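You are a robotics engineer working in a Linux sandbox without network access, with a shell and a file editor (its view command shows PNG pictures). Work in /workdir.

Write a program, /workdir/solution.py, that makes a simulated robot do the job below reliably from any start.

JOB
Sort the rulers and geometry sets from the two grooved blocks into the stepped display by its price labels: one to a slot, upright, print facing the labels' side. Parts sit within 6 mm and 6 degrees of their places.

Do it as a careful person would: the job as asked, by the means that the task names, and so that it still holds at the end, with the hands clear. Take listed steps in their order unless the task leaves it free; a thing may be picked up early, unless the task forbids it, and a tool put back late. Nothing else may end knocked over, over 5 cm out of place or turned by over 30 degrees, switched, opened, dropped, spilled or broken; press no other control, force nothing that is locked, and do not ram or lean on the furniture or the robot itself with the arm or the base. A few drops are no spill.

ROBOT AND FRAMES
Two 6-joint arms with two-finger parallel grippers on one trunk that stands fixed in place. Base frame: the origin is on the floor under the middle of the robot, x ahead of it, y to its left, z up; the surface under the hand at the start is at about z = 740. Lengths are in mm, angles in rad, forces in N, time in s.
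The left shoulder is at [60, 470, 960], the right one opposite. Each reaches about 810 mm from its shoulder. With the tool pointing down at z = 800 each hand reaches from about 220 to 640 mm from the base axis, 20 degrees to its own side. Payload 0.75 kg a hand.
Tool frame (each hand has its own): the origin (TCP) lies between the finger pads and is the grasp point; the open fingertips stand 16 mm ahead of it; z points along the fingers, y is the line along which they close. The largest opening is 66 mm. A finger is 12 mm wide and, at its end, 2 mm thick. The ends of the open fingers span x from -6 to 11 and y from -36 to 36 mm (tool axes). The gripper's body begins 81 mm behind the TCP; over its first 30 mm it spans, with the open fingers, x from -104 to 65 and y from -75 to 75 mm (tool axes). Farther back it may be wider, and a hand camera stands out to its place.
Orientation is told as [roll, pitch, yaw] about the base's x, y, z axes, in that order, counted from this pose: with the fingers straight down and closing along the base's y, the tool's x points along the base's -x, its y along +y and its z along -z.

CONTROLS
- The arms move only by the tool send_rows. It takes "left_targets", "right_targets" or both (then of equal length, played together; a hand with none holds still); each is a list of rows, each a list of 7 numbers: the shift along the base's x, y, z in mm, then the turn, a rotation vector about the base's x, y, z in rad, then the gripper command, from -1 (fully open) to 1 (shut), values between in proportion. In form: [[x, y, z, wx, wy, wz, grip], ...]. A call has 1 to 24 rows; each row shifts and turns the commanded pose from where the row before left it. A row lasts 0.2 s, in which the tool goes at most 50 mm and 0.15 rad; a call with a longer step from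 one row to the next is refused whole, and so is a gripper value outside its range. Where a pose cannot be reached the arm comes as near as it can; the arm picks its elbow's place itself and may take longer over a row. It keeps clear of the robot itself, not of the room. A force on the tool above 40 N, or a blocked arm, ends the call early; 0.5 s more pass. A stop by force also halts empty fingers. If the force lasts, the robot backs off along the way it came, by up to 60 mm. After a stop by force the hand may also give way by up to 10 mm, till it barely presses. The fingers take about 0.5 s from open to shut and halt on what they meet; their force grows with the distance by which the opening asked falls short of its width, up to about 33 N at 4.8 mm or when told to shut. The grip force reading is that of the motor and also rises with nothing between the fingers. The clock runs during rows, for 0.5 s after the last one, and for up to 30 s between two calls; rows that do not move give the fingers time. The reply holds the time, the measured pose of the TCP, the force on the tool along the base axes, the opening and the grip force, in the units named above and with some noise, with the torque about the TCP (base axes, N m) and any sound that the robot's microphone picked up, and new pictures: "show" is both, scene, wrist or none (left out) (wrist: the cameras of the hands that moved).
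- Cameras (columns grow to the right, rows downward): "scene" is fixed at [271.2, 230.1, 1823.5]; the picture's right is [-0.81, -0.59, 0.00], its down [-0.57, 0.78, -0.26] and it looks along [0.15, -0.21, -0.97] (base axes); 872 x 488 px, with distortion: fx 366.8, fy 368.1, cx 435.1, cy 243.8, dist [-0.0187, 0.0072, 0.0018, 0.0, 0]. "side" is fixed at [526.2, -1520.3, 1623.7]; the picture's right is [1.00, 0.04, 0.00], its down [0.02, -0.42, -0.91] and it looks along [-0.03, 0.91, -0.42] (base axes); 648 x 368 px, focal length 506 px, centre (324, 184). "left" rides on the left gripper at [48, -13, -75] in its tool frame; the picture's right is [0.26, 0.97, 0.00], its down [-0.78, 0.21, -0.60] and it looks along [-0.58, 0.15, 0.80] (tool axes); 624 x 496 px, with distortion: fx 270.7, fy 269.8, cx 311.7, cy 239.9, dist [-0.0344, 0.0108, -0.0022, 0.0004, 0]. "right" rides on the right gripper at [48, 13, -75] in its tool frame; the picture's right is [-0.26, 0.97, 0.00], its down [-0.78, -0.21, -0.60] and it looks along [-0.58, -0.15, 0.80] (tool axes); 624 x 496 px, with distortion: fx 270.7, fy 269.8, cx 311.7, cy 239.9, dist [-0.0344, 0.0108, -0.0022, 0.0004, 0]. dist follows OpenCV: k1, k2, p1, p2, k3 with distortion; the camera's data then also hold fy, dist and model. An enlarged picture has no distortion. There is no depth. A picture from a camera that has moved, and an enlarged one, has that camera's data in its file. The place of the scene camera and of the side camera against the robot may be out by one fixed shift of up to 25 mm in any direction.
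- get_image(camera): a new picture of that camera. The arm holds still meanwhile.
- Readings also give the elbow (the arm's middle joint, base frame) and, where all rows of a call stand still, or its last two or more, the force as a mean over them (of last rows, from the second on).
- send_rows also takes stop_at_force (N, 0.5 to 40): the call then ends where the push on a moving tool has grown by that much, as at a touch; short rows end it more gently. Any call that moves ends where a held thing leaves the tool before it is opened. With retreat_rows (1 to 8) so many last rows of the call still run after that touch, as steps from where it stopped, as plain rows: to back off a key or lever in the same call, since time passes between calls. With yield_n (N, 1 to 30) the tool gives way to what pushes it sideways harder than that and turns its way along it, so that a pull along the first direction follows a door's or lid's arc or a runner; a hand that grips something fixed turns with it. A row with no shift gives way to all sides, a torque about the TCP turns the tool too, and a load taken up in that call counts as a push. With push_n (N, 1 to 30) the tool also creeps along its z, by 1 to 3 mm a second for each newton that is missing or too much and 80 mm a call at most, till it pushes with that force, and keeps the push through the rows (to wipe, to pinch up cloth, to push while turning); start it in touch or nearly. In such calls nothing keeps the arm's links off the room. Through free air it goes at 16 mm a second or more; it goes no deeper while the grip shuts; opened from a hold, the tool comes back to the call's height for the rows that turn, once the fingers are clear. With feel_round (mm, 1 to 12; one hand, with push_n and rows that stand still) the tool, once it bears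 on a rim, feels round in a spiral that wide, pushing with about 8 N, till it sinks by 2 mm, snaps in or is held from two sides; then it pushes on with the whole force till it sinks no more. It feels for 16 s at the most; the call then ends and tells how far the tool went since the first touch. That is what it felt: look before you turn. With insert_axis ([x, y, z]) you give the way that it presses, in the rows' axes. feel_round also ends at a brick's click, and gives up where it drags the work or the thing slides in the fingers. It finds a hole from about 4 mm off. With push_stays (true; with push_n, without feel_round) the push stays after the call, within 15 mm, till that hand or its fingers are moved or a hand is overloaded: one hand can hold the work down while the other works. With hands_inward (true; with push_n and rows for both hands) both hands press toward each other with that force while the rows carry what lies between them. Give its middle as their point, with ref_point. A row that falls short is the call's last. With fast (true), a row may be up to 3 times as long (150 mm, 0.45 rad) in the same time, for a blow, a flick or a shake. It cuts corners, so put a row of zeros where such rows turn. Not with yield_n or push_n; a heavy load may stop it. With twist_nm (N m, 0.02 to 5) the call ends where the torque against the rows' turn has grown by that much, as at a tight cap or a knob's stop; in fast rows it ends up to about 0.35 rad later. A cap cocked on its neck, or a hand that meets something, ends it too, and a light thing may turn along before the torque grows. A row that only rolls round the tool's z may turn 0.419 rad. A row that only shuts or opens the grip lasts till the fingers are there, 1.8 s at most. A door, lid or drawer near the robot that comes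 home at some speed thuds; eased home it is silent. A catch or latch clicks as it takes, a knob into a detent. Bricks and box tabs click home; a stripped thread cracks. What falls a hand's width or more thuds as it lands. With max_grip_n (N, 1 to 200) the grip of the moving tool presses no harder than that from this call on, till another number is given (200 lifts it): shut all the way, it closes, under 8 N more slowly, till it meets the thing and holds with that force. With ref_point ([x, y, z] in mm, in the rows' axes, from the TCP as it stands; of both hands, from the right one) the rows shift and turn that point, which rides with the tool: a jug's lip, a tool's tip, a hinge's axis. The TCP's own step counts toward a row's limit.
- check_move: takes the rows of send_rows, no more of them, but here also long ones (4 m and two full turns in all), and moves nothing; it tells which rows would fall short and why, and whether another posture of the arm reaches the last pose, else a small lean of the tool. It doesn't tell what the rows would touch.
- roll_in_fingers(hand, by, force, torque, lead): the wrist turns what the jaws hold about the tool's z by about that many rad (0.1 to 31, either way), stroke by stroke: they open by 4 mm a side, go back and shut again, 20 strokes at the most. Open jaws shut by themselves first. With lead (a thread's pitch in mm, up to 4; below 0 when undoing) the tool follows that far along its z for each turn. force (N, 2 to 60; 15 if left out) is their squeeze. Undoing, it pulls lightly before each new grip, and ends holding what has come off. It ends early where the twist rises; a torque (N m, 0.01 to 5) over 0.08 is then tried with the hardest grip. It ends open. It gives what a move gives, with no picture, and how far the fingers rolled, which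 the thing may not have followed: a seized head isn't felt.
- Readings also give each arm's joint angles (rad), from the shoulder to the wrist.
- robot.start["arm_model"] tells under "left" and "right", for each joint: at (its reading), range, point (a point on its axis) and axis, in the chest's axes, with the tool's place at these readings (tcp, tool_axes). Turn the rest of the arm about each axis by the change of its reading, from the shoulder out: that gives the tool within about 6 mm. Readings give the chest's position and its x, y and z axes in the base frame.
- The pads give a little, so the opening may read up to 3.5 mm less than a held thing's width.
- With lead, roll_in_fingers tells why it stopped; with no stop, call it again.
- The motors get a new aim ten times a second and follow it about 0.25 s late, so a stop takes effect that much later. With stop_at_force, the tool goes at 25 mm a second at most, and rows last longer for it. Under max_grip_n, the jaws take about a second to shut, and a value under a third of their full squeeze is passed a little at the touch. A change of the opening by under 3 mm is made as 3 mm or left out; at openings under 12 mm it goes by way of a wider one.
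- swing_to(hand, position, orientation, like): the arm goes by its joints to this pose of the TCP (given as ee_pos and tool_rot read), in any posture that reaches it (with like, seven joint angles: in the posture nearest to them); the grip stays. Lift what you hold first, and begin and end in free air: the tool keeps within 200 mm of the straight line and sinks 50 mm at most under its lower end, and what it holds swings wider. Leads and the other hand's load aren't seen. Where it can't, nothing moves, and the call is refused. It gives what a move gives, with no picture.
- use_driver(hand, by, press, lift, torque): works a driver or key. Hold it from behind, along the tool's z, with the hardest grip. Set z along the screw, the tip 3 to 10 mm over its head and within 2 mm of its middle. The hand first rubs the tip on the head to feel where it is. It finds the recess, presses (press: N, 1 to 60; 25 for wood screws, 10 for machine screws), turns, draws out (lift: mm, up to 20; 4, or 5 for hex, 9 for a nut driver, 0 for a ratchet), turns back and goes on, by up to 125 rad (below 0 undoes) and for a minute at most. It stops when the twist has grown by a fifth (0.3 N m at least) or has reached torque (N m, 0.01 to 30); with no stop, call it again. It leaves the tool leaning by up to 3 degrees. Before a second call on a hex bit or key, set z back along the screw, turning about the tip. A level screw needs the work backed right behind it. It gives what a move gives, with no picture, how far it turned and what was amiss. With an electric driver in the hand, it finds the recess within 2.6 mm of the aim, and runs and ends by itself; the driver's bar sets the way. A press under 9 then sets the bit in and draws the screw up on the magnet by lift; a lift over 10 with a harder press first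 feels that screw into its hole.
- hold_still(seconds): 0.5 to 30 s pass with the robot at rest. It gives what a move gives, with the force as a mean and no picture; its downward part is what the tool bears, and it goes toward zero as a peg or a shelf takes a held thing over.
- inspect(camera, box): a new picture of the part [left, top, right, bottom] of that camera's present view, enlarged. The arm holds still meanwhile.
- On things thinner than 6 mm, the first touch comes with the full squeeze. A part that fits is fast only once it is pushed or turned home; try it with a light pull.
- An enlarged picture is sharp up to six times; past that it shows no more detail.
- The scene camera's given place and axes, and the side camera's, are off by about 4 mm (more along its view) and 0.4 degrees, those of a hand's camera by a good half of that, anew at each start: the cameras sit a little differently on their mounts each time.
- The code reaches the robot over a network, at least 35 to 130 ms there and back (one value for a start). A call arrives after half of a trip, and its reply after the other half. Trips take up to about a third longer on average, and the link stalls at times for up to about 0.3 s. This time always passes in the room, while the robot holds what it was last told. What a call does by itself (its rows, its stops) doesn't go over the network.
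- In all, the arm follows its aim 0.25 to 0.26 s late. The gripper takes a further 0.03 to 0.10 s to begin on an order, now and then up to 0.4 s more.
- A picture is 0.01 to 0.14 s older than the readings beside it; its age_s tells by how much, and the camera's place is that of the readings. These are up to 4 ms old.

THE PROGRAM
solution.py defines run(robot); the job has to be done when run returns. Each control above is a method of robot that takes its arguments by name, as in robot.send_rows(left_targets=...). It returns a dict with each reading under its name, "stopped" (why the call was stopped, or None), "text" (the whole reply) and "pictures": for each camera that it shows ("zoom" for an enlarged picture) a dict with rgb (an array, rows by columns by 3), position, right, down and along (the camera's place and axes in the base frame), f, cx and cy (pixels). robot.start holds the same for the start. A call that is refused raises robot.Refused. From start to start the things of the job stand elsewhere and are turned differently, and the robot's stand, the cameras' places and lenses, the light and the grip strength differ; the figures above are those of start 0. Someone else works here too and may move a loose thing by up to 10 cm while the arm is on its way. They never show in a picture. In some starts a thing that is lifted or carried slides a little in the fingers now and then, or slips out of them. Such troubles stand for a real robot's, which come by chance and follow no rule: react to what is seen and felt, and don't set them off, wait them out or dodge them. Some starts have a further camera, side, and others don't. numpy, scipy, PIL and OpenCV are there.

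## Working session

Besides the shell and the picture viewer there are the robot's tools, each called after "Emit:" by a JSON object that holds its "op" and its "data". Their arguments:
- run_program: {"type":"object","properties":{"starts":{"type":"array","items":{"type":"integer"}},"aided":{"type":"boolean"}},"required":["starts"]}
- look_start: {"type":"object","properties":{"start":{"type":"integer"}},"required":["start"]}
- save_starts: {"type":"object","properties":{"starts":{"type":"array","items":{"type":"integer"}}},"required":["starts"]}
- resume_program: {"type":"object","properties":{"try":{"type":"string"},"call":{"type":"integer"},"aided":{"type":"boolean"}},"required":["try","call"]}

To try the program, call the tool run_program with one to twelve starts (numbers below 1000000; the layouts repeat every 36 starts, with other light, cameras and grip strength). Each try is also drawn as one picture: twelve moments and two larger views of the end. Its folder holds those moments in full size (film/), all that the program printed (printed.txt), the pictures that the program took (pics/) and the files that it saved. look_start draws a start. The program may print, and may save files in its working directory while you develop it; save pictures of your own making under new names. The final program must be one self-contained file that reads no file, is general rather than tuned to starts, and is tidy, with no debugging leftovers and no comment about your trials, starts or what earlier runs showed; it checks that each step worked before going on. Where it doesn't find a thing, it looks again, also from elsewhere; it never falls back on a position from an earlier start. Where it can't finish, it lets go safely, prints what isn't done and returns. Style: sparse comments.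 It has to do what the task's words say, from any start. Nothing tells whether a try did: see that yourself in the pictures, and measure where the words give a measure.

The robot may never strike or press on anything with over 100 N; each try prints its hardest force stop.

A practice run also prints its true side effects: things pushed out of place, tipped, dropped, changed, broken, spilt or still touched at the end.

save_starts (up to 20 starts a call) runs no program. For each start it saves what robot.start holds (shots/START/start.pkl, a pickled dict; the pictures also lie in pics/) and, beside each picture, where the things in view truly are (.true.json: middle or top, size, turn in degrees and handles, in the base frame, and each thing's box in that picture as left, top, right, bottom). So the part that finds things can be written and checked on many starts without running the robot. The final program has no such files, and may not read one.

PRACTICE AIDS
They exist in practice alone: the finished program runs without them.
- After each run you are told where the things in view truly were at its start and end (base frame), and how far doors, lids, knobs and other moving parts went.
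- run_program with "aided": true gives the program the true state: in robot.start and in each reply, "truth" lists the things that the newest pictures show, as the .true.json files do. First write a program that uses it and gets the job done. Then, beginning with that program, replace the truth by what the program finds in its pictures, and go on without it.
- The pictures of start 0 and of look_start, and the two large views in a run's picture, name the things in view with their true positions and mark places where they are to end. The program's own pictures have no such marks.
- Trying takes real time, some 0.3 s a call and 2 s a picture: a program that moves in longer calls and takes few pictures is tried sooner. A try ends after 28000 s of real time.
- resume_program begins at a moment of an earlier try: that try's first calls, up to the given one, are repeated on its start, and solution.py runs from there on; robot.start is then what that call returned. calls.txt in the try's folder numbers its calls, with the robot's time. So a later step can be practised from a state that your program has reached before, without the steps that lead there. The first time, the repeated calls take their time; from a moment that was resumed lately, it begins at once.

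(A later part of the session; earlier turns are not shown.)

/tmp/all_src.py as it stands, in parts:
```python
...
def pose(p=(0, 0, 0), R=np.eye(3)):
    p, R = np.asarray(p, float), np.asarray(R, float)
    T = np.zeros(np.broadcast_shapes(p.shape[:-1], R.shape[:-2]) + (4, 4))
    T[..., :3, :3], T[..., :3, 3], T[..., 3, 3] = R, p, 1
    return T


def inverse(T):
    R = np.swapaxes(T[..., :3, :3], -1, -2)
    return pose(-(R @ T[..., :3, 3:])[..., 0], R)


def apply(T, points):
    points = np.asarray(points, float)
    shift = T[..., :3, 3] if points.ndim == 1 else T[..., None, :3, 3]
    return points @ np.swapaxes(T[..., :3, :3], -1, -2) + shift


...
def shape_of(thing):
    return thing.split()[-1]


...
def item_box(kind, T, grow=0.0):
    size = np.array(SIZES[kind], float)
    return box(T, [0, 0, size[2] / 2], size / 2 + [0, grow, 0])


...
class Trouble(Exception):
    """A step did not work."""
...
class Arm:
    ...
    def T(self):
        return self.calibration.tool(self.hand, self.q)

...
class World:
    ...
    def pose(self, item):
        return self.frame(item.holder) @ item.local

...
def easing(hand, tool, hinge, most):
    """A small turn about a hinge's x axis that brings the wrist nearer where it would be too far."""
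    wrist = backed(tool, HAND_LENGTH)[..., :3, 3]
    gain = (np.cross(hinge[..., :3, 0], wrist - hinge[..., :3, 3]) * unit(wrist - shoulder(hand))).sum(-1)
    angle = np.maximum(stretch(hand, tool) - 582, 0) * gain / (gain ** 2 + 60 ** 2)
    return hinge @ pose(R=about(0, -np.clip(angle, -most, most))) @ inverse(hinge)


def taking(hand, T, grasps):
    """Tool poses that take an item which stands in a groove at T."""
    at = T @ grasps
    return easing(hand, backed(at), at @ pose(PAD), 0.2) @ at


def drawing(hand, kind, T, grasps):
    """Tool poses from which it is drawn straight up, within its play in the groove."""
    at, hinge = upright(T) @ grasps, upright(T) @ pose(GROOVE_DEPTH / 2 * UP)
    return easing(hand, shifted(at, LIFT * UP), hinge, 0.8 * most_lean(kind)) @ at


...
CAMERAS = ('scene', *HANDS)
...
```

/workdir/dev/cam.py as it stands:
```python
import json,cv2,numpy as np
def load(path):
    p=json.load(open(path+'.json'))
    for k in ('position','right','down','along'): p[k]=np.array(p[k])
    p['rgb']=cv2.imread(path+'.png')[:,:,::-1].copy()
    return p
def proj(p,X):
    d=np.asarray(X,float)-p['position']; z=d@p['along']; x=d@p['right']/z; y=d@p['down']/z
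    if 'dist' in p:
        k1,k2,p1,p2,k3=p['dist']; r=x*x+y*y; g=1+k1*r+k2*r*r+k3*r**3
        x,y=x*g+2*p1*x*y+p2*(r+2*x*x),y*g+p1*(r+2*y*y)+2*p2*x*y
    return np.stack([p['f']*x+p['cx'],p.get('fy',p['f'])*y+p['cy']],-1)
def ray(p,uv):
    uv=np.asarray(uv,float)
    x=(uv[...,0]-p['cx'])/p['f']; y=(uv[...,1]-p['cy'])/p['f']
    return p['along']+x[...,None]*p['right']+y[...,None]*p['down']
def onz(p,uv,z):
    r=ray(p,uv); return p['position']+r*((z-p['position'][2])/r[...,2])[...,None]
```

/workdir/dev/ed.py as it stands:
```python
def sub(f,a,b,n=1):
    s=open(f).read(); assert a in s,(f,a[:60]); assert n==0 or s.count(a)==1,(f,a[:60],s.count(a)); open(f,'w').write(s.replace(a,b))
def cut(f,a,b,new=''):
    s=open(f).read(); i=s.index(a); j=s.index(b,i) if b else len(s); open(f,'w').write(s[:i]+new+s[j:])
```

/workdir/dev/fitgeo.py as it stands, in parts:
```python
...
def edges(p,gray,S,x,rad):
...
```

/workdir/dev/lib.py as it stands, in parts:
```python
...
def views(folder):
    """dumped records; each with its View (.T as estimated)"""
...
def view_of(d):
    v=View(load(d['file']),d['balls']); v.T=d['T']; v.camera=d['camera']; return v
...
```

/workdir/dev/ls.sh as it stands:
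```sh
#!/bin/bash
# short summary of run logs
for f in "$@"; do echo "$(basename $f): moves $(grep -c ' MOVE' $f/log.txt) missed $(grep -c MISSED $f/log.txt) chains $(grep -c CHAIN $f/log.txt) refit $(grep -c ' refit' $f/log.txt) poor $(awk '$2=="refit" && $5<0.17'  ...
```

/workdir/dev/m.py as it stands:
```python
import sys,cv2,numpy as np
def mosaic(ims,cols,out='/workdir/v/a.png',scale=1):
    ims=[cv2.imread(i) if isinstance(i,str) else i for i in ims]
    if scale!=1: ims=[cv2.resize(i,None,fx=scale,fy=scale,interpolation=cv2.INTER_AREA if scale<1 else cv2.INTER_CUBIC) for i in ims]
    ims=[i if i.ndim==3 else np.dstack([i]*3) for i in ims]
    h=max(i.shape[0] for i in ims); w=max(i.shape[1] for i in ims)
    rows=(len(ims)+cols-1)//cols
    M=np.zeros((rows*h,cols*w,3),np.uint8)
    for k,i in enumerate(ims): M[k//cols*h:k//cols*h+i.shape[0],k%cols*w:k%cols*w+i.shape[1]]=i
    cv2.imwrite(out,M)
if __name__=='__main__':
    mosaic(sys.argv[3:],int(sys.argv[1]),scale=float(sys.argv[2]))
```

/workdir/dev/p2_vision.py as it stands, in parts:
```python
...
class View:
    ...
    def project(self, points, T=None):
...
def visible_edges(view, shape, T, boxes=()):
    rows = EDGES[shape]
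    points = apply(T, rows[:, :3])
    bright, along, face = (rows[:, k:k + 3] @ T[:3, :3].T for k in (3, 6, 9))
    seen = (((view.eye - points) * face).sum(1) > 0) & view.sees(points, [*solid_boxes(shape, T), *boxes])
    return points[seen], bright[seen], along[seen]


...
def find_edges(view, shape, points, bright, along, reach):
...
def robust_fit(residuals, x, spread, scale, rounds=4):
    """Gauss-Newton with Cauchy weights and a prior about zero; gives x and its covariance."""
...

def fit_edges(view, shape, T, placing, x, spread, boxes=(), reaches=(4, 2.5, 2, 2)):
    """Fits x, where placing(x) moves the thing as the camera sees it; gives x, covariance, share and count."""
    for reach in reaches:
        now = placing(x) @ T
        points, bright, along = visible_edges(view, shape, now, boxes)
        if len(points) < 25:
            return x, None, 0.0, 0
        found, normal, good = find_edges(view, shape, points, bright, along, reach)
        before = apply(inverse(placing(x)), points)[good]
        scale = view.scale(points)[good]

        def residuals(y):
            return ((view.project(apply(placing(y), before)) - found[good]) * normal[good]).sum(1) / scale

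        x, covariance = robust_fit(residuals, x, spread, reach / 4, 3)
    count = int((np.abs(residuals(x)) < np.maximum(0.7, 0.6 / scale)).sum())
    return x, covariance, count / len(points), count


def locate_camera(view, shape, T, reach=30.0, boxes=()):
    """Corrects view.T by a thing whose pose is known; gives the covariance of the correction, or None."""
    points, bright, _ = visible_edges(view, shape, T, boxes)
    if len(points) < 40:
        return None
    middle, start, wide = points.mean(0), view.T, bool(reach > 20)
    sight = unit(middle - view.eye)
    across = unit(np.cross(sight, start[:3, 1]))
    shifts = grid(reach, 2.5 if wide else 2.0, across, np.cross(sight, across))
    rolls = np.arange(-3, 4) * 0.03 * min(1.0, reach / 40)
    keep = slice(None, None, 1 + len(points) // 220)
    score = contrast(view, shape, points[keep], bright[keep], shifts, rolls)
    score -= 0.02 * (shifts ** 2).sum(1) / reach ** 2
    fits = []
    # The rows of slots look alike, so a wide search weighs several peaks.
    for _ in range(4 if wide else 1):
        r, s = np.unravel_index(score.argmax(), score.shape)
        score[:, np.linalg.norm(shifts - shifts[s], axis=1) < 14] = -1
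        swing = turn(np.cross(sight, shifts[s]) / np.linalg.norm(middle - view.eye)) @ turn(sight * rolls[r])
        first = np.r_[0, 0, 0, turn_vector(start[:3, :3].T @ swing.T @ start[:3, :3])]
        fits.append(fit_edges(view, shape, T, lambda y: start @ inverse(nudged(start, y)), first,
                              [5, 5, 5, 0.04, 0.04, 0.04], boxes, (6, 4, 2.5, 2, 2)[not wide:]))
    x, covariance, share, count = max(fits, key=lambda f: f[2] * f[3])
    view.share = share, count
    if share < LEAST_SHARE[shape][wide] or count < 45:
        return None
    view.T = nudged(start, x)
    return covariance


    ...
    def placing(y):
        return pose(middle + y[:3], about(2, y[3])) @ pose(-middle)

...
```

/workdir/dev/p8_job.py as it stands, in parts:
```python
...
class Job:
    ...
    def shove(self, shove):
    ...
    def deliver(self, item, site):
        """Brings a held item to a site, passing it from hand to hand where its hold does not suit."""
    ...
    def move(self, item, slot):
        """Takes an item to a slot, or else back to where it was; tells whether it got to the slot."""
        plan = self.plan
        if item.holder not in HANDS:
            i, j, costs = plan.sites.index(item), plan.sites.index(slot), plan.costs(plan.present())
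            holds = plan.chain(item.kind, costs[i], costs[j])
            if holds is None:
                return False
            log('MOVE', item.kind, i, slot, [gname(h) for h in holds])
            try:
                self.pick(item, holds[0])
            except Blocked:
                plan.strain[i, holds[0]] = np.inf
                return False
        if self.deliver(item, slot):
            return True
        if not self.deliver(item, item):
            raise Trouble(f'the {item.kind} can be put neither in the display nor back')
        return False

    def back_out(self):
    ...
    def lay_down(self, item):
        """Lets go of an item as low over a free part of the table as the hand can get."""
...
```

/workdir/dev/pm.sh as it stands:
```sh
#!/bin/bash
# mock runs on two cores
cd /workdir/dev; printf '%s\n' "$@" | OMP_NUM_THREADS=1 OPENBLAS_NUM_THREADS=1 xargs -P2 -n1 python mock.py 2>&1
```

```bash
cd /workdir/dev; python - <<'E'
from ed import *
f='p8_job.py'
sub(f,'''        if not self.deliver(item, item):
            raise Trouble(f'the {item.kind} can be put neither in the display nor back')
        return False
''','''        if not self.deliver(item, item):
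            self.lay_down(item)
        return False
''')
E
./pm.sh 0 1
```

```text
397 TROUBLE there is no free place to hold the item up
397 CHAIN ['R-90/-95', 'L-0/-18f']
401 face left 439 0.89 0.96
402 facing 0.4 0.3 0.02
402 refit short ruler 0.4 [-0.1 -0.3] 0.1
14 of 14 slots are filled.
0 placed 14 shoves 1 sim 1650 calls 797 pics 140 cpu 37
14 of 14 slots are filled.
1 placed 14 shoves 1 sim 1776 calls 868 pics 145 cpu 38
```

Emit:
{"op": "run_program", "data": {"starts": [19,37,58,46], "aided": true}}

```text
start 19: the program ran to its end; ended at 1642 s after 1027 calls; force stops 0; side effects: none; picture: runs/017_start19/film.png
truly, at the start (base frame, mm): stepped display middle [474.0, 71.0, 788.0], turned -96.0 degrees; long ruler middle [613.0, -216.0, 867.0], turned -76.0 degrees; short ruler middle [563.0, -236.0, 842.0], turned -76.0 degrees; long ruler middle [592.0, -342.0, 867.0], turned -76.0 degrees; short ruler middle [488.0, -364.0, 842.0], turned 104.0 degrees; violet ruler middle [466.0, -276.0, 848.0], turned -76.0 degrees; geometry set middle [633.0, -310.0, 855.0], turned -76.0 degrees; long ruler middle [624.0, 394.0, 867.0], turned -94.0 degrees; short ruler middle [568.0, 368.0, 842.0], turned -94.0 degrees; violet ruler middle [628.0, 474.0, 848.0], turned -94.0 degrees; geometry set middle [517.0, -279.0, 855.0], turned 104.0 degrees; long ruler middle [578.0, 473.0, 867.0], turned 86.0 degrees; short ruler middle [472.0, 475.0, 842.0], turned -94.0 degrees; violet ruler middle [465.0, 381.0, 848.0], turned 86.0 degrees; geometry set middle [515.0, 392.0, 855.0], turned -94.0 degrees; header board middle [490.0, -857.0, 871.0], turned -82.0 degrees
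truly, at the end (base frame, mm): stepped display middle [474.0, 71.0, 788.0], turned -96.0 degrees; long ruler middle [468.0, 212.0, 881.0], turned -96.0 degrees; short ruler middle [543.0, 127.0, 886.0], turned -96.0 degrees; long ruler middle [426.0, 217.0, 866.0], turned -96.0 degrees; short ruler middle [458.0, 137.0, 856.0], turned -96.0 degrees; violet ruler middle [493.0, 57.0, 877.0], turned -96.0 degrees; geometry set middle [482.0, -47.0, 884.0], turned -96.0 degrees; long ruler middle [507.0, 209.0, 896.0], turned -96.0 degrees; short ruler middle [419.0, 141.0, 841.0], turned -96.0 degrees; violet ruler middle [454.0, 61.0, 862.0], turned -96.0 degrees; geometry set middle [524.0, -52.0, 899.0], turned -96.0 degrees; long ruler middle [549.0, 204.0, 911.0], turned -96.0 degrees; short ruler middle [499.0, 133.0, 871.0], turned -96.0 degrees; violet ruler middle [535.0, 53.0, 892.0], turned -96.0 degrees; geometry set middle [441.0, -43.0, 869.0], turned -96.0 degrees
14 of 14 slots are filled.

start 37: the program ran to its end; ended at 1890 s after 1193 calls; force stops 0; side effects: none; picture: runs/017_start37/film.png
truly, at the start (base frame, mm): stepped display middle [564.0, 52.0, 788.0], turned 91.0 degrees; long ruler middle [649.0, -250.0, 867.0], turned -99.0 degrees; short ruler middle [595.0, -248.0, 842.0], turned -99.0 degrees; long ruler middle [579.0, -357.0, 867.0], turned -99.0 degrees; short ruler middle [475.0, -335.0, 842.0], turned 81.0 degrees; violet ruler middle [490.0, -246.0, 848.0], turned -99.0 degrees; geometry set middle [629.0, -344.0, 855.0], turned -99.0 degrees; long ruler middle [666.0, 444.0, 867.0], turned -63.0 degrees; short ruler middle [631.0, 393.0, 842.0], turned -63.0 degrees; violet ruler middle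 [629.0, 515.0, 848.0], turned -63.0 degrees; geometry set middle [536.0, -269.0, 855.0], turned 81.0 degrees; long ruler middle [586.0, 487.0, 867.0], turned 117.0 degrees; short ruler middle [493.0, 435.0, 842.0], turned -63.0 degrees; violet ruler middle [537.0, 351.0, 848.0], turned 117.0 degrees; geometry set middle [574.0, 386.0, 855.0], turned -63.0 degrees
truly, at the end (base frame, mm): stepped display middle [520.0, 51.0, 788.0], turned 80.0 degrees; long ruler middle [473.0, -83.0, 896.0], turned 81.0 degrees; short ruler middle [531.0, -15.0, 856.0], turned 81.0 degrees; long ruler middle [434.0, -77.0, 911.0], turned 81.0 degrees; short ruler middle [571.0, -21.0, 841.0], turned 80.0 degrees; violet ruler middle [545.0, 59.0, 862.0], turned 80.0 degrees; geometry set middle [477.0, 176.0, 899.0], turned 80.0 degrees; long ruler middle [515.0, -89.0, 881.0], turned 80.0 degrees; short ruler middle [489.0, -7.0, 871.0], turned 81.0 degrees; violet ruler middle [501.0, 68.0, 877.0], turned 80.0 degrees; geometry set middle [560.0, 163.0, 869.0], turned 80.0 degrees; long ruler middle [561.0, -97.0, 866.0], turned 80.0 degrees; short ruler middle [447.0, -2.0, 886.0], turned 80.0 degrees; violet ruler middle [460.0, 75.0, 892.0], turned 80.0 degrees; geometry set middle [518.0, 170.0, 884.0], turned 80.0 degrees
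14 of 14 slots are filled.

start 58: the program ran to its end; ended at 1506 s after 1010 calls; force stops 0; side effects: none; picture: runs/017_start58/film.png
truly, at the start (base frame, mm): stepped display middle [458.0, 159.0, 788.0], turned -179.0 degrees; long ruler middle [457.0, -122.0, 867.0], turned -60.0 degrees; short ruler middle [413.0, -155.0, 842.0], turned -60.0 degrees; long ruler middle [470.0, -249.0, 867.0], turned -60.0 degrees; short ruler middle [375.0, -297.0, 842.0], turned 120.0 degrees; violet ruler middle [331.0, -219.0, 848.0], turned -60.0 degrees; geometry set middle [501.0, -208.0, 855.0], turned -60.0 degrees; long ruler middle [524.0, 404.0, 867.0], turned -70.0 degrees; short ruler middle [484.0, 357.0, 842.0], turned -70.0 degrees; violet ruler middle [495.0, 478.0, 848.0], turned -70.0 degrees; geometry set middle [381.0, -208.0, 855.0], turned 120.0 degrees; long ruler middle [449.0, 456.0, 867.0], turned 110.0 degrees; short ruler middle [352.0, 414.0, 842.0], turned -70.0 degrees; violet ruler middle [386.0, 325.0, 848.0], turned 110.0 degrees; geometry set middle [426.0, 357.0, 855.0], turned -70.0 degrees; grooved block middle [437.0, 393.0, 762.0], turned -70.0 degrees
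truly, at the end (base frame, mm): stepped display middle [458.0, 159.0, 788.0], turned -179.0 degrees; long ruler middle [599.0, 99.0, 911.0], turned -179.0 degrees; short ruler middle [522.0, 97.0, 886.0], turned -179.0 degrees; long ruler middle [597.0, 141.0, 896.0], turned -179.0 degrees; short ruler middle [521.0, 140.0, 871.0], turned -179.0 degrees; violet ruler middle [446.0, 96.0, 892.0], turned -179.0 degrees; geometry set middle [341.0, 134.0, 884.0], turned -179.0 degrees; long ruler middle [596.0, 225.0, 866.0], turned -178.0 degrees; short ruler middle [520.0, 181.0, 856.0], turned -179.0 degrees; violet ruler middle [445.0, 180.0, 862.0], turned -179.0 degrees; geometry set middle [344.0, 94.0, 899.0], turned -179.0 degrees; long ruler middle [597.0, 183.0, 881.0], turned -179.0 degrees; short ruler middle [520.0, 224.0, 841.0], turned -179.0 degrees; violet ruler middle [445.0, 138.0, 877.0], turned -179.0 degrees; geometry set middle [340.0, 178.0, 869.0], turned -179.0 degrees
14 of 14 slots are filled.

start 46: the program ran to its end; ended at 1688 s after 1028 calls; force stops 0; side effects: none; picture: runs/017_start46/film.png
truly, at the start (base frame, mm): stepped display middle [493.0, 64.0, 788.0], turned -97.0 degrees; long ruler middle [515.0, -265.0, 867.0], turned -111.0 degrees; short ruler middle [462.0, -252.0, 842.0], turned -111.0 degrees; long ruler middle [424.0, -355.0, 867.0], turned -111.0 degrees; short ruler middle [327.0, -312.0, 842.0], turned 69.0 degrees; violet ruler middle [360.0, -228.0, 848.0], turned -111.0 degrees; geometry set middle [476.0, -353.0, 855.0], turned -111.0 degrees; long ruler middle [462.0, 369.0, 867.0], turned -88.0 degrees; short ruler middle [409.0, 337.0, 842.0], turned -88.0 degrees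; violet ruler middle [458.0, 449.0, 848.0], turned -88.0 degrees; geometry set middle [400.0, -260.0, 855.0], turned 69.0 degrees; long ruler middle [408.0, 442.0, 867.0], turned 92.0 degrees; short ruler middle [302.0, 433.0, 842.0], turned -88.0 degrees; violet ruler middle [306.0, 338.0, 848.0], turned 92.0 degrees; geometry set middle [354.0, 355.0, 855.0], turned -88.0 degrees; grooved block middle [412.0, -291.0, 762.0], turned -111.0 degrees
truly, at the end (base frame, mm): stepped display middle [493.0, 64.0, 788.0], turned -97.0 degrees; long ruler middle [572.0, 195.0, 911.0], turned -97.0 degrees; short ruler middle [521.0, 125.0, 871.0], turned -97.0 degrees; long ruler middle [446.0, 210.0, 866.0], turned -96.0 degrees; short ruler middle [562.0, 121.0, 886.0], turned -97.0 degrees; violet ruler middle [555.0, 46.0, 892.0], turned -96.0 degrees; geometry set middle [542.0, -59.0, 899.0], turned -97.0 degrees; long ruler middle [491.0, 204.0, 881.0], turned -97.0 degrees; short ruler middle [479.0, 129.0, 856.0], turned -97.0 degrees; violet ruler middle [471.0, 55.0, 862.0], turned -97.0 degrees; geometry set middle [501.0, -54.0, 884.0], turned -97.0 degrees; long ruler middle [533.0, 200.0, 896.0], turned -96.0 degrees; short ruler middle [438.0, 135.0, 841.0], turned -97.0 degrees; violet ruler middle [512.0, 49.0, 877.0], turned -97.0 degrees; geometry set middle [459.0, -49.0, 869.0], turned -97.0 degrees
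14 of 14 slots are filled.
```

```bash
cd /workdir/dev; ./ls.sh ../runs/017_*; grep -h 'SHOVE\|RELOC\|TROUBLE\|PLAN\|STOPPED\|wall' ../runs/017_*/log.txt | cut -c1-200; grep -h haul ../runs/017_start37/log.txt | cut -c1-150; for f in ../runs/017_*; do grep -h ' stands' $f/log.txt | awk '{print $3}' | sort -n | head -5 | tr '\n' ' '; echo; done
```

```text
017_start19: moves 14 missed 6 chains 30 refit 70 poor 0 nomatch 0 faces 36 shoves 1 trouble 0 stop 0
017_start37: moves 14 missed 3 chains 34 refit 66 poor 0 nomatch 8 faces 37 shoves 1 trouble 0 stop 0
017_start46: moves 15 missed 6 chains 29 refit 64 poor 1 nomatch 3 faces 31 shoves 0 trouble 1 stop 0
017_start58: moves 14 missed 7 chains 29 refit 66 poor 0 nomatch 0 faces 31 shoves 0 trouble 0 stop 0
80 PLAN 12 14
80 SHOVE right block right [ 499.  -405.5  765. ] [-42.7  60.4   0. ] [ -7.9  38.1   0.    0.    0.  -19.1]
112 RELOCATED right block [ 2.8  3.5 -0.8  0.   0.   0.5]
114 PLAN 14 14
86 PLAN 13 14
86 SHOVE display right [512.4 -11.9 827. ] [-50.1  20.1   0. ] [-39.3  10.6   0.    0.    0.  -10.1]
100 wall 18.7
122 RELOCATED display [ -3.3 -11.3   2.9   0.    0.   -0.1]
125 PLAN 14 14
127 PLAN 14 14
134 TROUBLE Moved('the left block is not where it was') 
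140 RELOCATED left block [-28.6  -0.5   2.4   0.    0.  -12. ]
140 PLAN 14 14
99 PLAN 14 14
100 haul 0.0 [ -4.1  -1.5 -17.8 -20.4  17.3   5.5] [11.1  7.8 19.4]
101 haul 0.0 [ -9.4   0.8 -18.1 -25.   26.1  -7.2] [17.3  9.4 17.8]
102 haul 0.01 [-14.5   2.7 -18.2 -24.2  41.1 -13.6] [20.   8.  16.4]
103 haul 0.05 [-17.7   4.9 -18.6 -20.   51.2  -8.3] [22.7 10.  16.7]
104 haul 0.1 [-20.3   7.5 -18.7 -18.6  52.9   2.8] [23.4 11.8 14.8]
105 haul 0.16 [-22.   10.6 -19.  -16.3  48.   20.2] [21.   8.5 16.1]
106 haul 0.19 [-25.3  14.1 -19.4 -14.2  40.5  33.4] [23.   6.9 15.5]
107 haul 0.23 [-28.   17.  -19.6 -15.9  35.9  49.5] [20.8  4.  18.5]
108 haul 0.32 [-29.   17.6 -20.  -13.3  30.9  67.9] [ 8.2 -8.5 16.4]
109 haul 0.38 [-31.5  17.8 -20.5 -17.5  33.1  74.9] [23.8  6.2 17.3]
110 haul 0.51 [-31.   15.8 -20.9 -21.2  31.8  71.5] [19.8  4.4 16.8]
111 haul 0.63 [-30.5  14.1 -21.7 -22.3  33.1  69.1] [23.6  4.6 17.9]
112 haul 0.75 [-30.4  13.1 -22.6 -21.1  35.3  67.1] [21.4  3.3 20.4]
113 haul 0.83 [-31.4  13.3 -23.5 -26.1  36.6  64.3] [22.   5.3 18.3]
114 haul 0.91 [-33.   13.1 -24.6 -29.1  35.1  64.7] [21.5  5.6 19.6]
115 haul 1.0 [-33.8  12.9 -25.9 -27.7  33.7  70.2] [14.6 -2.3 20.7]
0.29 0.3 0.31 0.32 0.37 
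0.27 0.36 0.39 0.39 0.39 
0.12 0.2 0.32 0.39 0.44 
0.31 0.33 0.35 0.37 0.37 
```

View /workdir/runs/017_start37/film.png

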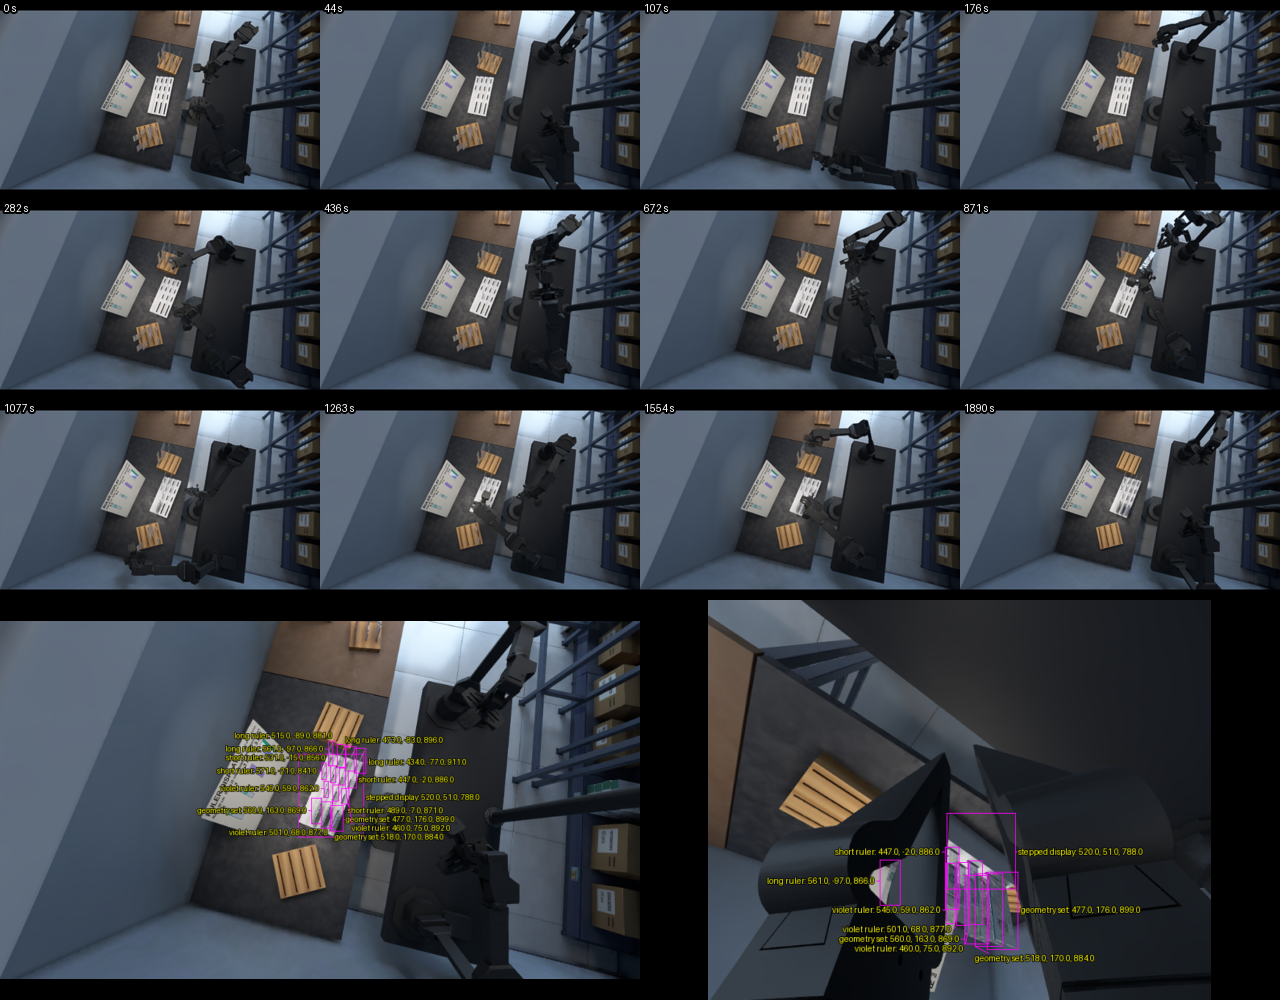

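```bash
cd /workdir/dev; grep -v drive ../runs/017_start46/log.txt | awk '$1>=100 && $1<=150' | cut -c1-170 | grep -v finding; sed -n '120,145p' ../runs/017_start46/calls.txt | cut -c1-200; grep -n 'match.*False' ../runs/017_start37/log.txt
```

```text
101 surprise 2
101 match right left block True 0.8 (0.649402390438247, 163)
105 surprise 3
105 match left left block True 0.4 (0.5807860262008734, 133)
107 surprise 2
107 match left left block True 0.4 (0.5555555555555556, 125)
109 surprise 3
109 match left left block True 0.5 (0.600896860986547, 134)
111 surprise 2
111 match left right block True 0.7 (0.702928870292887, 168)
113 surprise 3
113 match left right block True 0.5 (0.6317991631799164, 151)
117 surprise 0
117 match right right block True 0.5 (0.5396825396825397, 136)
119 surprise 1
119 match right right block True 0.4 (0.5357142857142857, 135)
121 surprise 1
121 match right right block True 0.5 (0.6610878661087866, 158)
123 surprise 1
123 match right left block True 0.6 (0.6567796610169492, 155)
126 surprise 1
126 match right left block True 0.6 (0.6401673640167364, 153)
127 PLAN 14 14
127 MOVE violet ruler 5 (2, 3) ['L-75/-55']
133 confirm left block ['scene']
134 match scene left block False 1.0 (0.09558823529411764, 13)
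134 TROUBLE Moved('the left block is not where it was') 
140 RELOCATED left block [-28.6  -0.5   2.4   0.    0.  -12. ]
140 surprise 4
140 match scene left block True 4.3 (0.8787878787878788, 174)
140 calibrate left 209 1.8
140 PLAN 14 14
140 MOVE short ruler 2 (1, 3) ['R15/-18', 'L-75/-55']
145 confirm right block ['right', 'scene']
146 surprise 1
146 match right right block True 0.6 (0.9166666666666666, 88)
120 323.6 s send_rows
121 323.8 s inspect
122 329.5 s send_rows
123 329.6 s inspect
124 337.1 s send_rows
125 338.9 s send_rows
126 339.0 s inspect
127 345.2 s send_rows
128 349.7 s send_rows
129 355.2 s send_rows
130 357.2 s send_rows
131 358.2 s send_rows
132 359.0 s send_rows
133 359.8 s send_rows
134 359.9 s inspect
135 361.0 s send_rows
136 362.4 s send_rows
137 367.8 s send_rows
138 369.2 s send_rows
139 370.3 s send_rows
140 370.4 s get_image
141 382.6 s send_rows
142 385.4 s send_rows
143 386.4 s send_rows
144 387.2 s send_rows
145 388.0 s send_rows
16:13 match left display False 10.7 (0.6719745222929936, 211)
19:15 match left display False 12.4 (0.5913312693498453, 191)
22:17 match left display False 12.5 (0.6304347826086957, 203)
25:19 match left display False 14.1 (0.5763688760806917, 200)
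28:21 match left display False 11.4 (0.5847953216374269, 200)
31:23 match left display False 12.8 (0.6657060518731989, 231)
34:25 match left display False 12.2 (0.6088235294117647, 207)
37:27 match left display False 12.3 (0.6217008797653959, 212)
```

View /workdir/runs/017_start46/film.png

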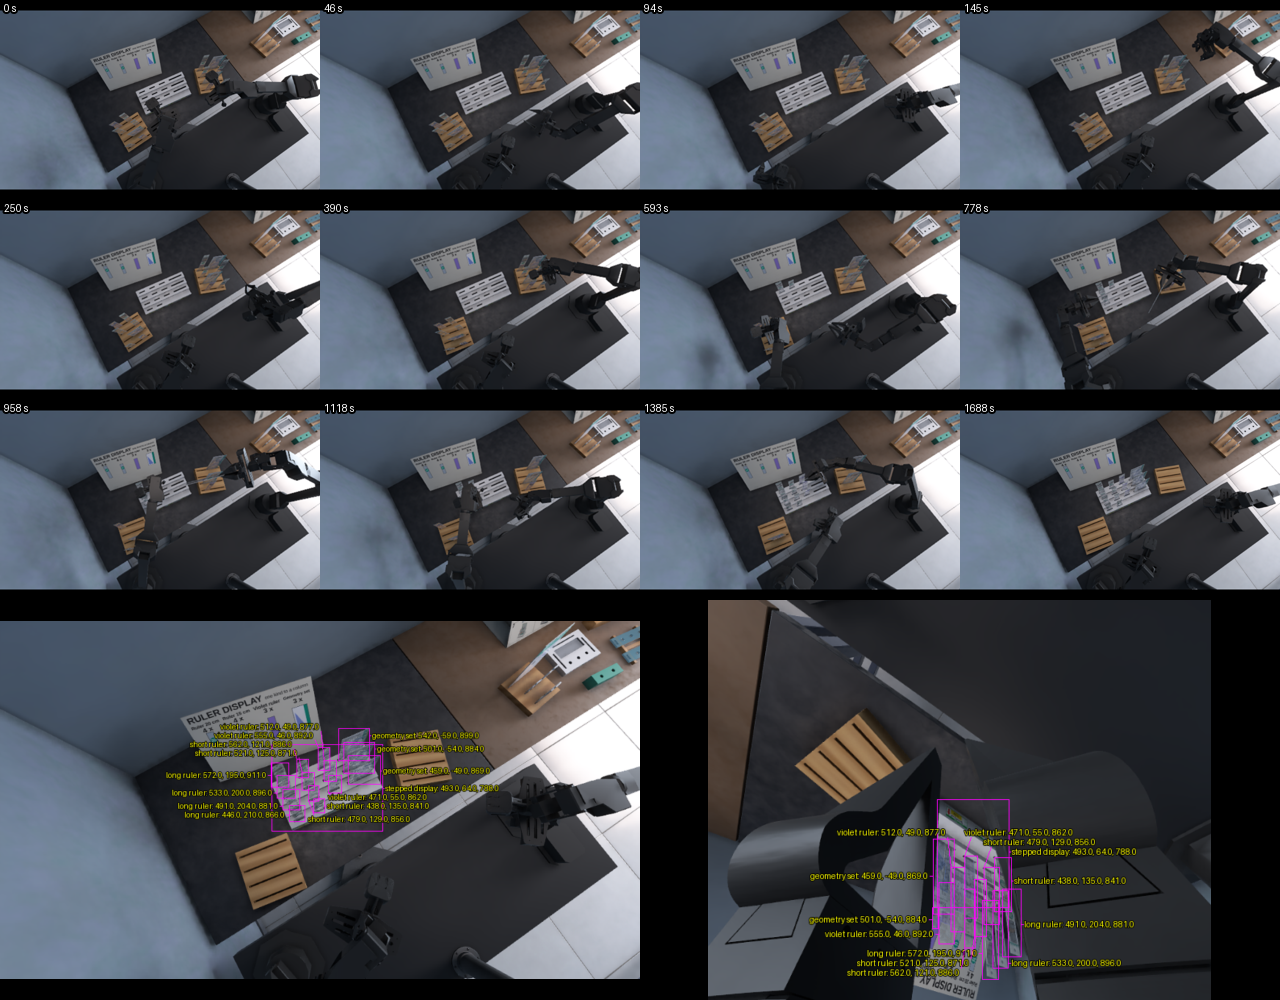

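```bash
cd /workdir/dev; awk '$1>=126 && $1<=137' ../runs/017_start46/log.txt | grep drive | cut -c1-170; cat ov.py; python ov.py ../runs/017_start37:11,13,15,17 ../runs/017_start46:126,134; grep -v drive ../runs/017_start37/log.txt | head -70 | grep -v surprise | cut -c1-120
```

```text
127 drive right 17 [ 1.   0.1 18.2] [-31.   3. -63.  34.  50. -15.] -19 -22
130 drive left 31 [-0.5  0.5 -5.3] [ 3. 26. -3. -8.  8. -7.] -19 -26
131 drive left 2 [-0.4  0.1  1.8] [-0. -3. -0. -0.  6. -9.] -24 -19
132 drive left 1 [-0.3  1.2 -1.2] [ -0.  -3.   8.  -0. -10.  -1.] 19 19
133 drive left 1 [-0.3  0.9 -1.2] [-1.  1.  4.  0. -4.  5.] 21 19
from lib import *
def overlay(d,which=None,scale=1):
    v=view_of(d); im=np.ascontiguousarray(np.clip(v.rgb[...,::-1]*1.2,0,255).astype(np.uint8))
    for kind,holder,T,slot in d['items']:
        if which is None and holder not in HANDS: continue
        w,_,h=SIZES[kind]; p=v.project(apply(T,[[-w/2,0,0],[w/2,0,0],[w/2,0,h],[-w/2,0,h]]))
        for q in p: cv2.circle(im,tuple(int(x) for x in q),3,(0,0,255),1)
        for a,b in zip(p,np.roll(p,1,0)):
            for f in np.linspace(0,1,14): q=a+(b-a)*f; cv2.circle(im,tuple(int(x) for x in q),1,(0,255,255),-1)
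    for s in SLOTS:
        m=slot_mouth(s); l,w=COLUMNS[s[0]][1:]
        for q in v.project(apply(d['things']['display'],m+[[-l,-w,0],[l,-w,0],[l,w,0],[-l,w,0]])): cv2.circle(im,tuple(int(x) for x in q),1,(0,255,0),-1)
    cv2.putText(im,f"{d['n']} {d['camera']} {d['caller']}",(2,14),0,.5,(0,255,255)); return im
def sheet(ims,cols=3,w=624):
    ims=[cv2.resize(i,(w,w*496//624)) for i in ims]; ims+=[0*ims[0]]*(-len(ims)%cols)
    cv2.imwrite('/workdir/v/a.png',np.vstack([np.hstack(ims[k:k+cols]) for k in range(0,len(ims),cols)]))
if __name__=='__main__':
    ims=[]
    for a in sys.argv[1:]:
        f,ns=a.split(':'); V=views('/workdir/runs/'+f)
        for n in ns.split(','): ims.append(overlay(min(V,key=lambda d:abs(d['n']-int(n)))))
    sheet(ims,min(3,len(ims)))
5 match scene display True 27.6 (0.994475138121547, 360)
6 match scene left block True 23.9 (0.8293650793650794, 209)
7 match scene right block True 23.4 (0.7405857740585774, 177)
8 calibrate left 242 35.5
10 match left display True 29.9 (0.8922558922558923, 265)
10 calibrate left 207 18.5
13 match left display False 10.7 (0.6719745222929936, 211)
13 calibrate left 245 18.1
15 match left display False 12.4 (0.5913312693498453, 191)
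15 calibrate left 245 18.1
17 match left display False 12.5 (0.6304347826086957, 203)
17 calibrate left 241 18.0
19 match left display False 14.1 (0.5763688760806917, 200)
19 calibrate left 256 18.1
21 match left display False 11.4 (0.5847953216374269, 200)
21 calibrate left 245 17.6
23 match left display False 12.8 (0.6657060518731989, 231)
23 calibrate left 260 18.5
25 match left display False 12.2 (0.6088235294117647, 207)
25 calibrate left 229 16.5
27 match left display False 12.3 (0.6217008797653959, 212)
28 calibrate right 150 36.0
30 match right display True 33.0 (0.9910179640718563, 331)
30 calibrate right 127 13.3
33 match right display True 9.1 (0.9969040247678018, 322)
33 calibrate right 148 4.7
35 match right display True 3.4 (0.9969788519637462, 330)
35 calibrate right 144 2.8
38 match right display True 2.4 (1.0, 344)
38 calibrate right 138 2.7
41 match right display True 1.5 (0.993485342019544, 305)
41 calibrate right 122 1.7
43 match right display True 1.7 (0.9557522123893806, 216)
43 calibrate right 132 1.2
46 match scene display True 1.6 (1.0, 362)
47 match scene left block True 1.6 (0.8531746031746031, 215)
48 match scene right block True 1.9 (0.7364016736401674, 176)
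50 match left left block True 8.0 (0.5753968253968254, 145)
52 match left left block True 5.9 (0.5569620253164557, 132)
55 match left left block True 7.1 (0.7948717948717948, 186)
57 match left left block True 1.3 (0.5648535564853556, 135)
59 match left left block True 1.1 (0.5983263598326359, 143)
61 match left left block True 1.8 (0.5793650793650794, 146)
63 match left right block True 2.5 (0.5983263598326359, 143)
65 match left right block True 2.3 (0.4595744680851064, 108)
68 match right right block True 1.7 (0.6779661016949152, 160)
70 match right right block True 1.2 (0.5436507936507936, 137)
```

```bash
cd /workdir/dev; python ov.py 017_start37:10,13,15,19 017_start46:126,134
```

```text
(no output)
```

View /workdir/v/a.png

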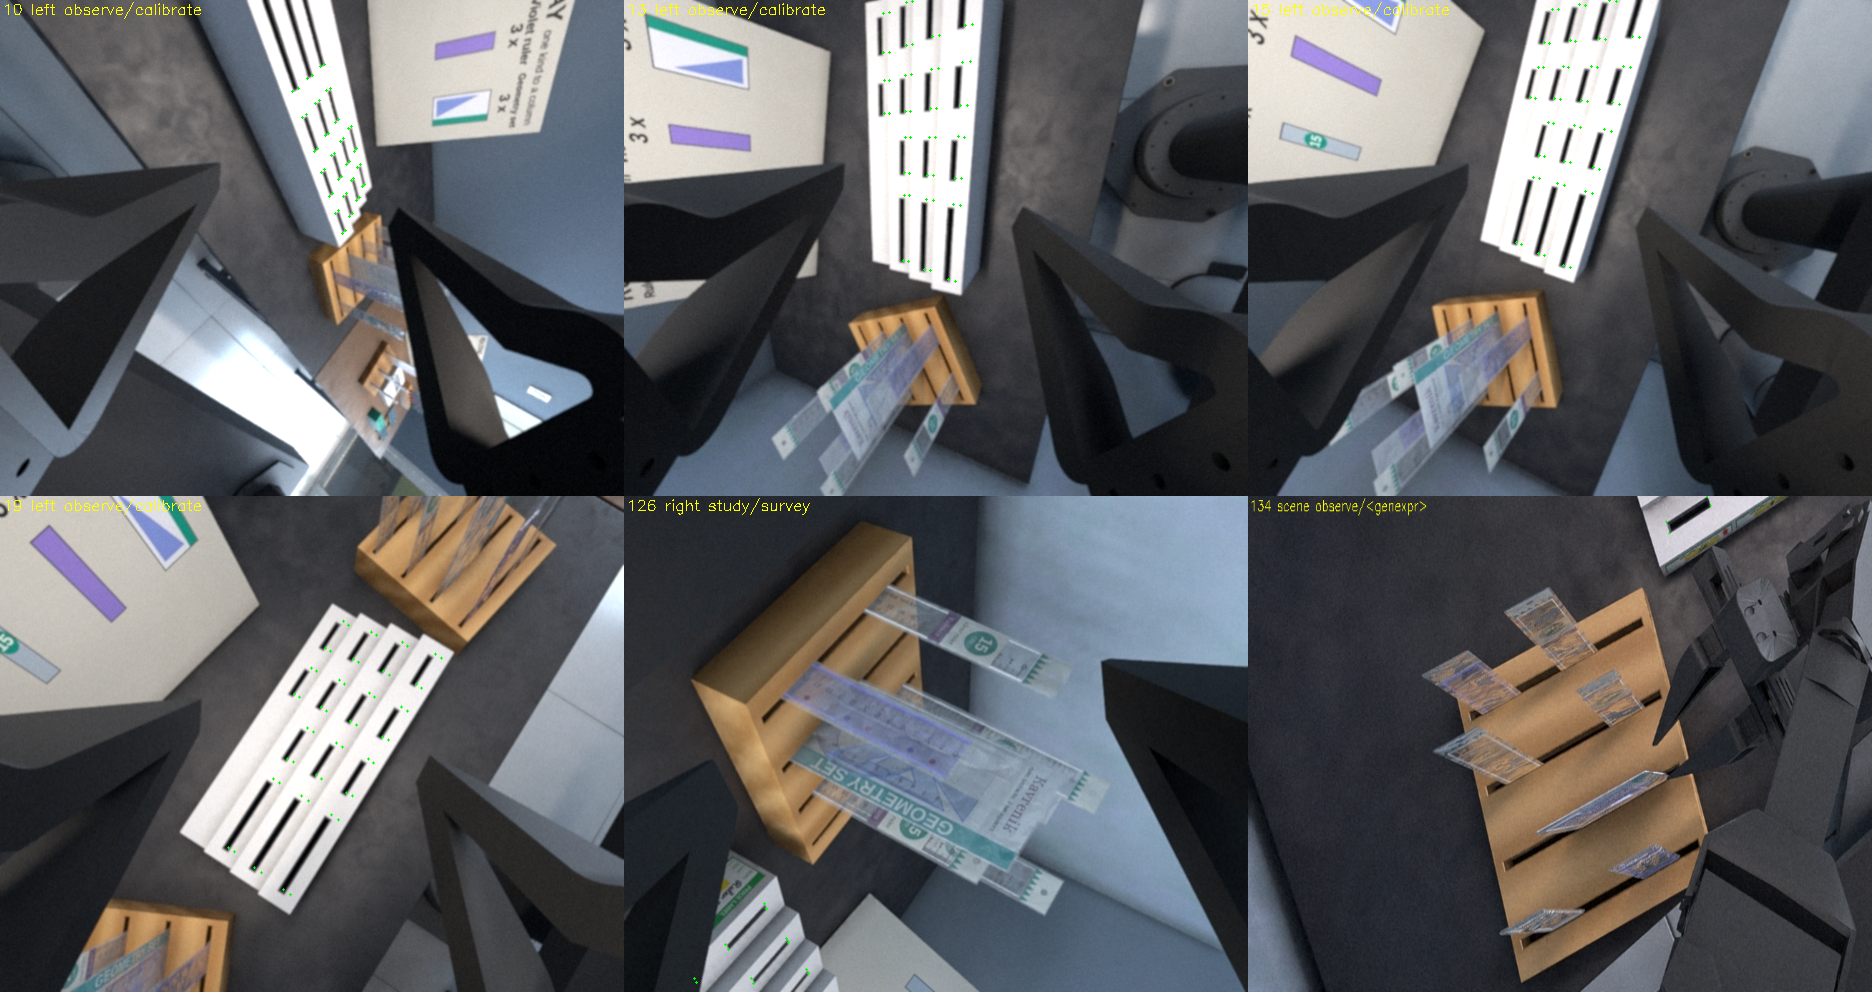

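```bash
cd /workdir/dev; cp p2_vision.py /tmp/p2_old.py; cat > t36.py <<'E'
from lib import *
import lib
# share of edges in recorded views, right place and wrong places
rng=np.random.default_rng(0)
for f in sys.argv[1:]:
    V=[d for d in views(f) if 'thing' in d]
    for shape in ('display','block'):
      for cam in CAMERAS:
        D=[d for d in V if d['camera']==cam and shape_of(d['thing'])==shape and d['n']<140][:8]; out=[]; wrong=[]
        for d in D:
            v=view_of(d); T=d['things'][d['thing']]; boxes=[item_box(k,P,1.) for k,h,P,s in d['items']]; v.share=(0,0)
            locate_camera(v,shape,T,35,boxes); out.append(v.share[0])
            good=v.T
            for sh in ([0,42,15],[0,-42,-15]) if shape=='display' else ([0,52,0],[30,0,0]):
                v.T=good; v.share=(0,0); locate_camera(v,shape,T@pose(sh),12,boxes); wrong.append(v.share[0])
        if out: print(f[-7:],shape,cam,np.array(out),'wrong',np.sort(wrong)[-3:],flush=True)
E
OMP_NUM_THREADS=1 python t36.py ../runs/017_start37 ../runs/017_start19 > /tmp/a.txt &
sleep 3; python - <<'E'
from ed import *
f='p2_vision.py'
cut(f,'def fit_edges(','def locate_camera','''def fit_edges(view, shape, T, placing, x, spread, boxes=(), reaches=(4, 2.5, 2, 2)):
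    """Fits x, where placing(x) moves the thing as the camera sees it; gives x, covariance, share and count."""
    # The last unknown is how many pixels bright faces spill over their edges.
    x, spread = np.r_[x, 0], np.r_[spread, 0.3]
    for reach in reaches:
        points, bright, along = visible_edges(view, shape, placing(x[:-1]) @ T, boxes)
        if len(points) < 25:
            return x[:-1], None, 0.0, 0
        found, normal, good = find_edges(view, shape, points, bright, along, reach)
        before, scale = apply(inverse(placing(x[:-1])), points)[good], view.scale(points)[good]

        def residuals(y):
            return (((view.project(apply(placing(y[:-1]), before)) - found[good]) * normal[good]).sum(1) - y[-1]) / scale

        x, covariance = robust_fit(residuals, x, spread, reach / 4, 3)
    count = int((np.abs(residuals(x)) < np.maximum(0.7, 0.6 / scale)).sum())
    return x[:-1], covariance[:-1, :-1], count / len(points), count


''')
E
OMP_NUM_THREADS=1 python t36.py ../runs/017_start37 ../runs/017_start19 > /tmp/b.txt; wait; cat /tmp/a.txt; echo; cat /tmp/b.txt
```

```text
start37 display scene [0.99 1.   0.99] wrong [0.66 0.66 0.66]
start37 display left [0.87 0.68 0.62 0.59 0.55 0.59 0.65 0.7 ] wrong [0.47 0.55 0.63]
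start37 display right [0.98 0.99 1.   1.   0.98 0.96 0.93] wrong [0.67 0.68 0.73]
start37 block scene [0.83 0.76 0.86 0.74 0.79] wrong [0.51 0.52 0.54]
start37 block left [0.59 0.57 0.79 0.56 0.61 0.59 0.6  0.47] wrong [0.53 0.57 0.57]
start37 block right [0.69 0.55 0.71 0.71 0.64 0.56 0.76 0.67] wrong [0.55 0.56 0.75]
start19 display scene [1. 1.] wrong [0.71 0.73 0.76]
start19 display left [0.99 0.98 0.98 0.99 0.99] wrong [0.75 0.76 0.76]
start19 display right [1.   0.97 1.   1.   1.   0.99] wrong [0.73 0.74 0.79]
start19 block scene [0.77 0.74 0.77 0.76 0.9  0.87 0.93] wrong [0.56 0.58 0.66]
start19 block left [0.71 0.67 0.6  0.67 0.71 0.64 0.68 0.7 ] wrong [0.57 0.57 0.58]
start19 block right [0.62 0.65 0.64 0.68 0.75 0.53 0.71 0.67] wrong [0.59 0.61 0.67]

start37 display scene [1.   1.   0.99] wrong [0.66 0.66 0.66]
start37 display left [0.99 1.   1.   1.   1.   1.   0.98 1.  ] wrong [0.67 0.67 0.69]
start37 display right [0.98 0.99 1.   1.   0.98 0.96 0.93] wrong [0.67 0.68 0.73]
start37 block scene [0.83 0.76 0.87 0.75 0.78] wrong [0.52 0.55 0.55]
start37 block left [0.6  0.56 0.79 0.56 0.61 0.58 0.62 0.48] wrong [0.52 0.57 0.58]
start37 block right [0.69 0.54 0.7  0.7  0.65 0.59 0.77 0.67] wrong [0.53 0.56 0.75]
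start19 display scene [1. 1.] wrong [0.71 0.73 0.76]
start19 display left [1.   0.98 0.97 0.99 0.99] wrong [0.74 0.76 0.76]
start19 display right [1.   0.97 1.   1.   1.   0.99] wrong [0.74 0.74 0.79]
start19 block scene [0.77 0.74 0.77 0.75 0.89 0.88 0.92] wrong [0.55 0.58 0.65]
start19 block left [0.72 0.64 0.59 0.66 0.7  0.65 0.68 0.7 ] wrong [0.57 0.58 0.59]
start19 block right [0.61 0.64 0.65 0.68 0.75 0.53 0.72 0.69] wrong [0.61 0.61 0.65]
```

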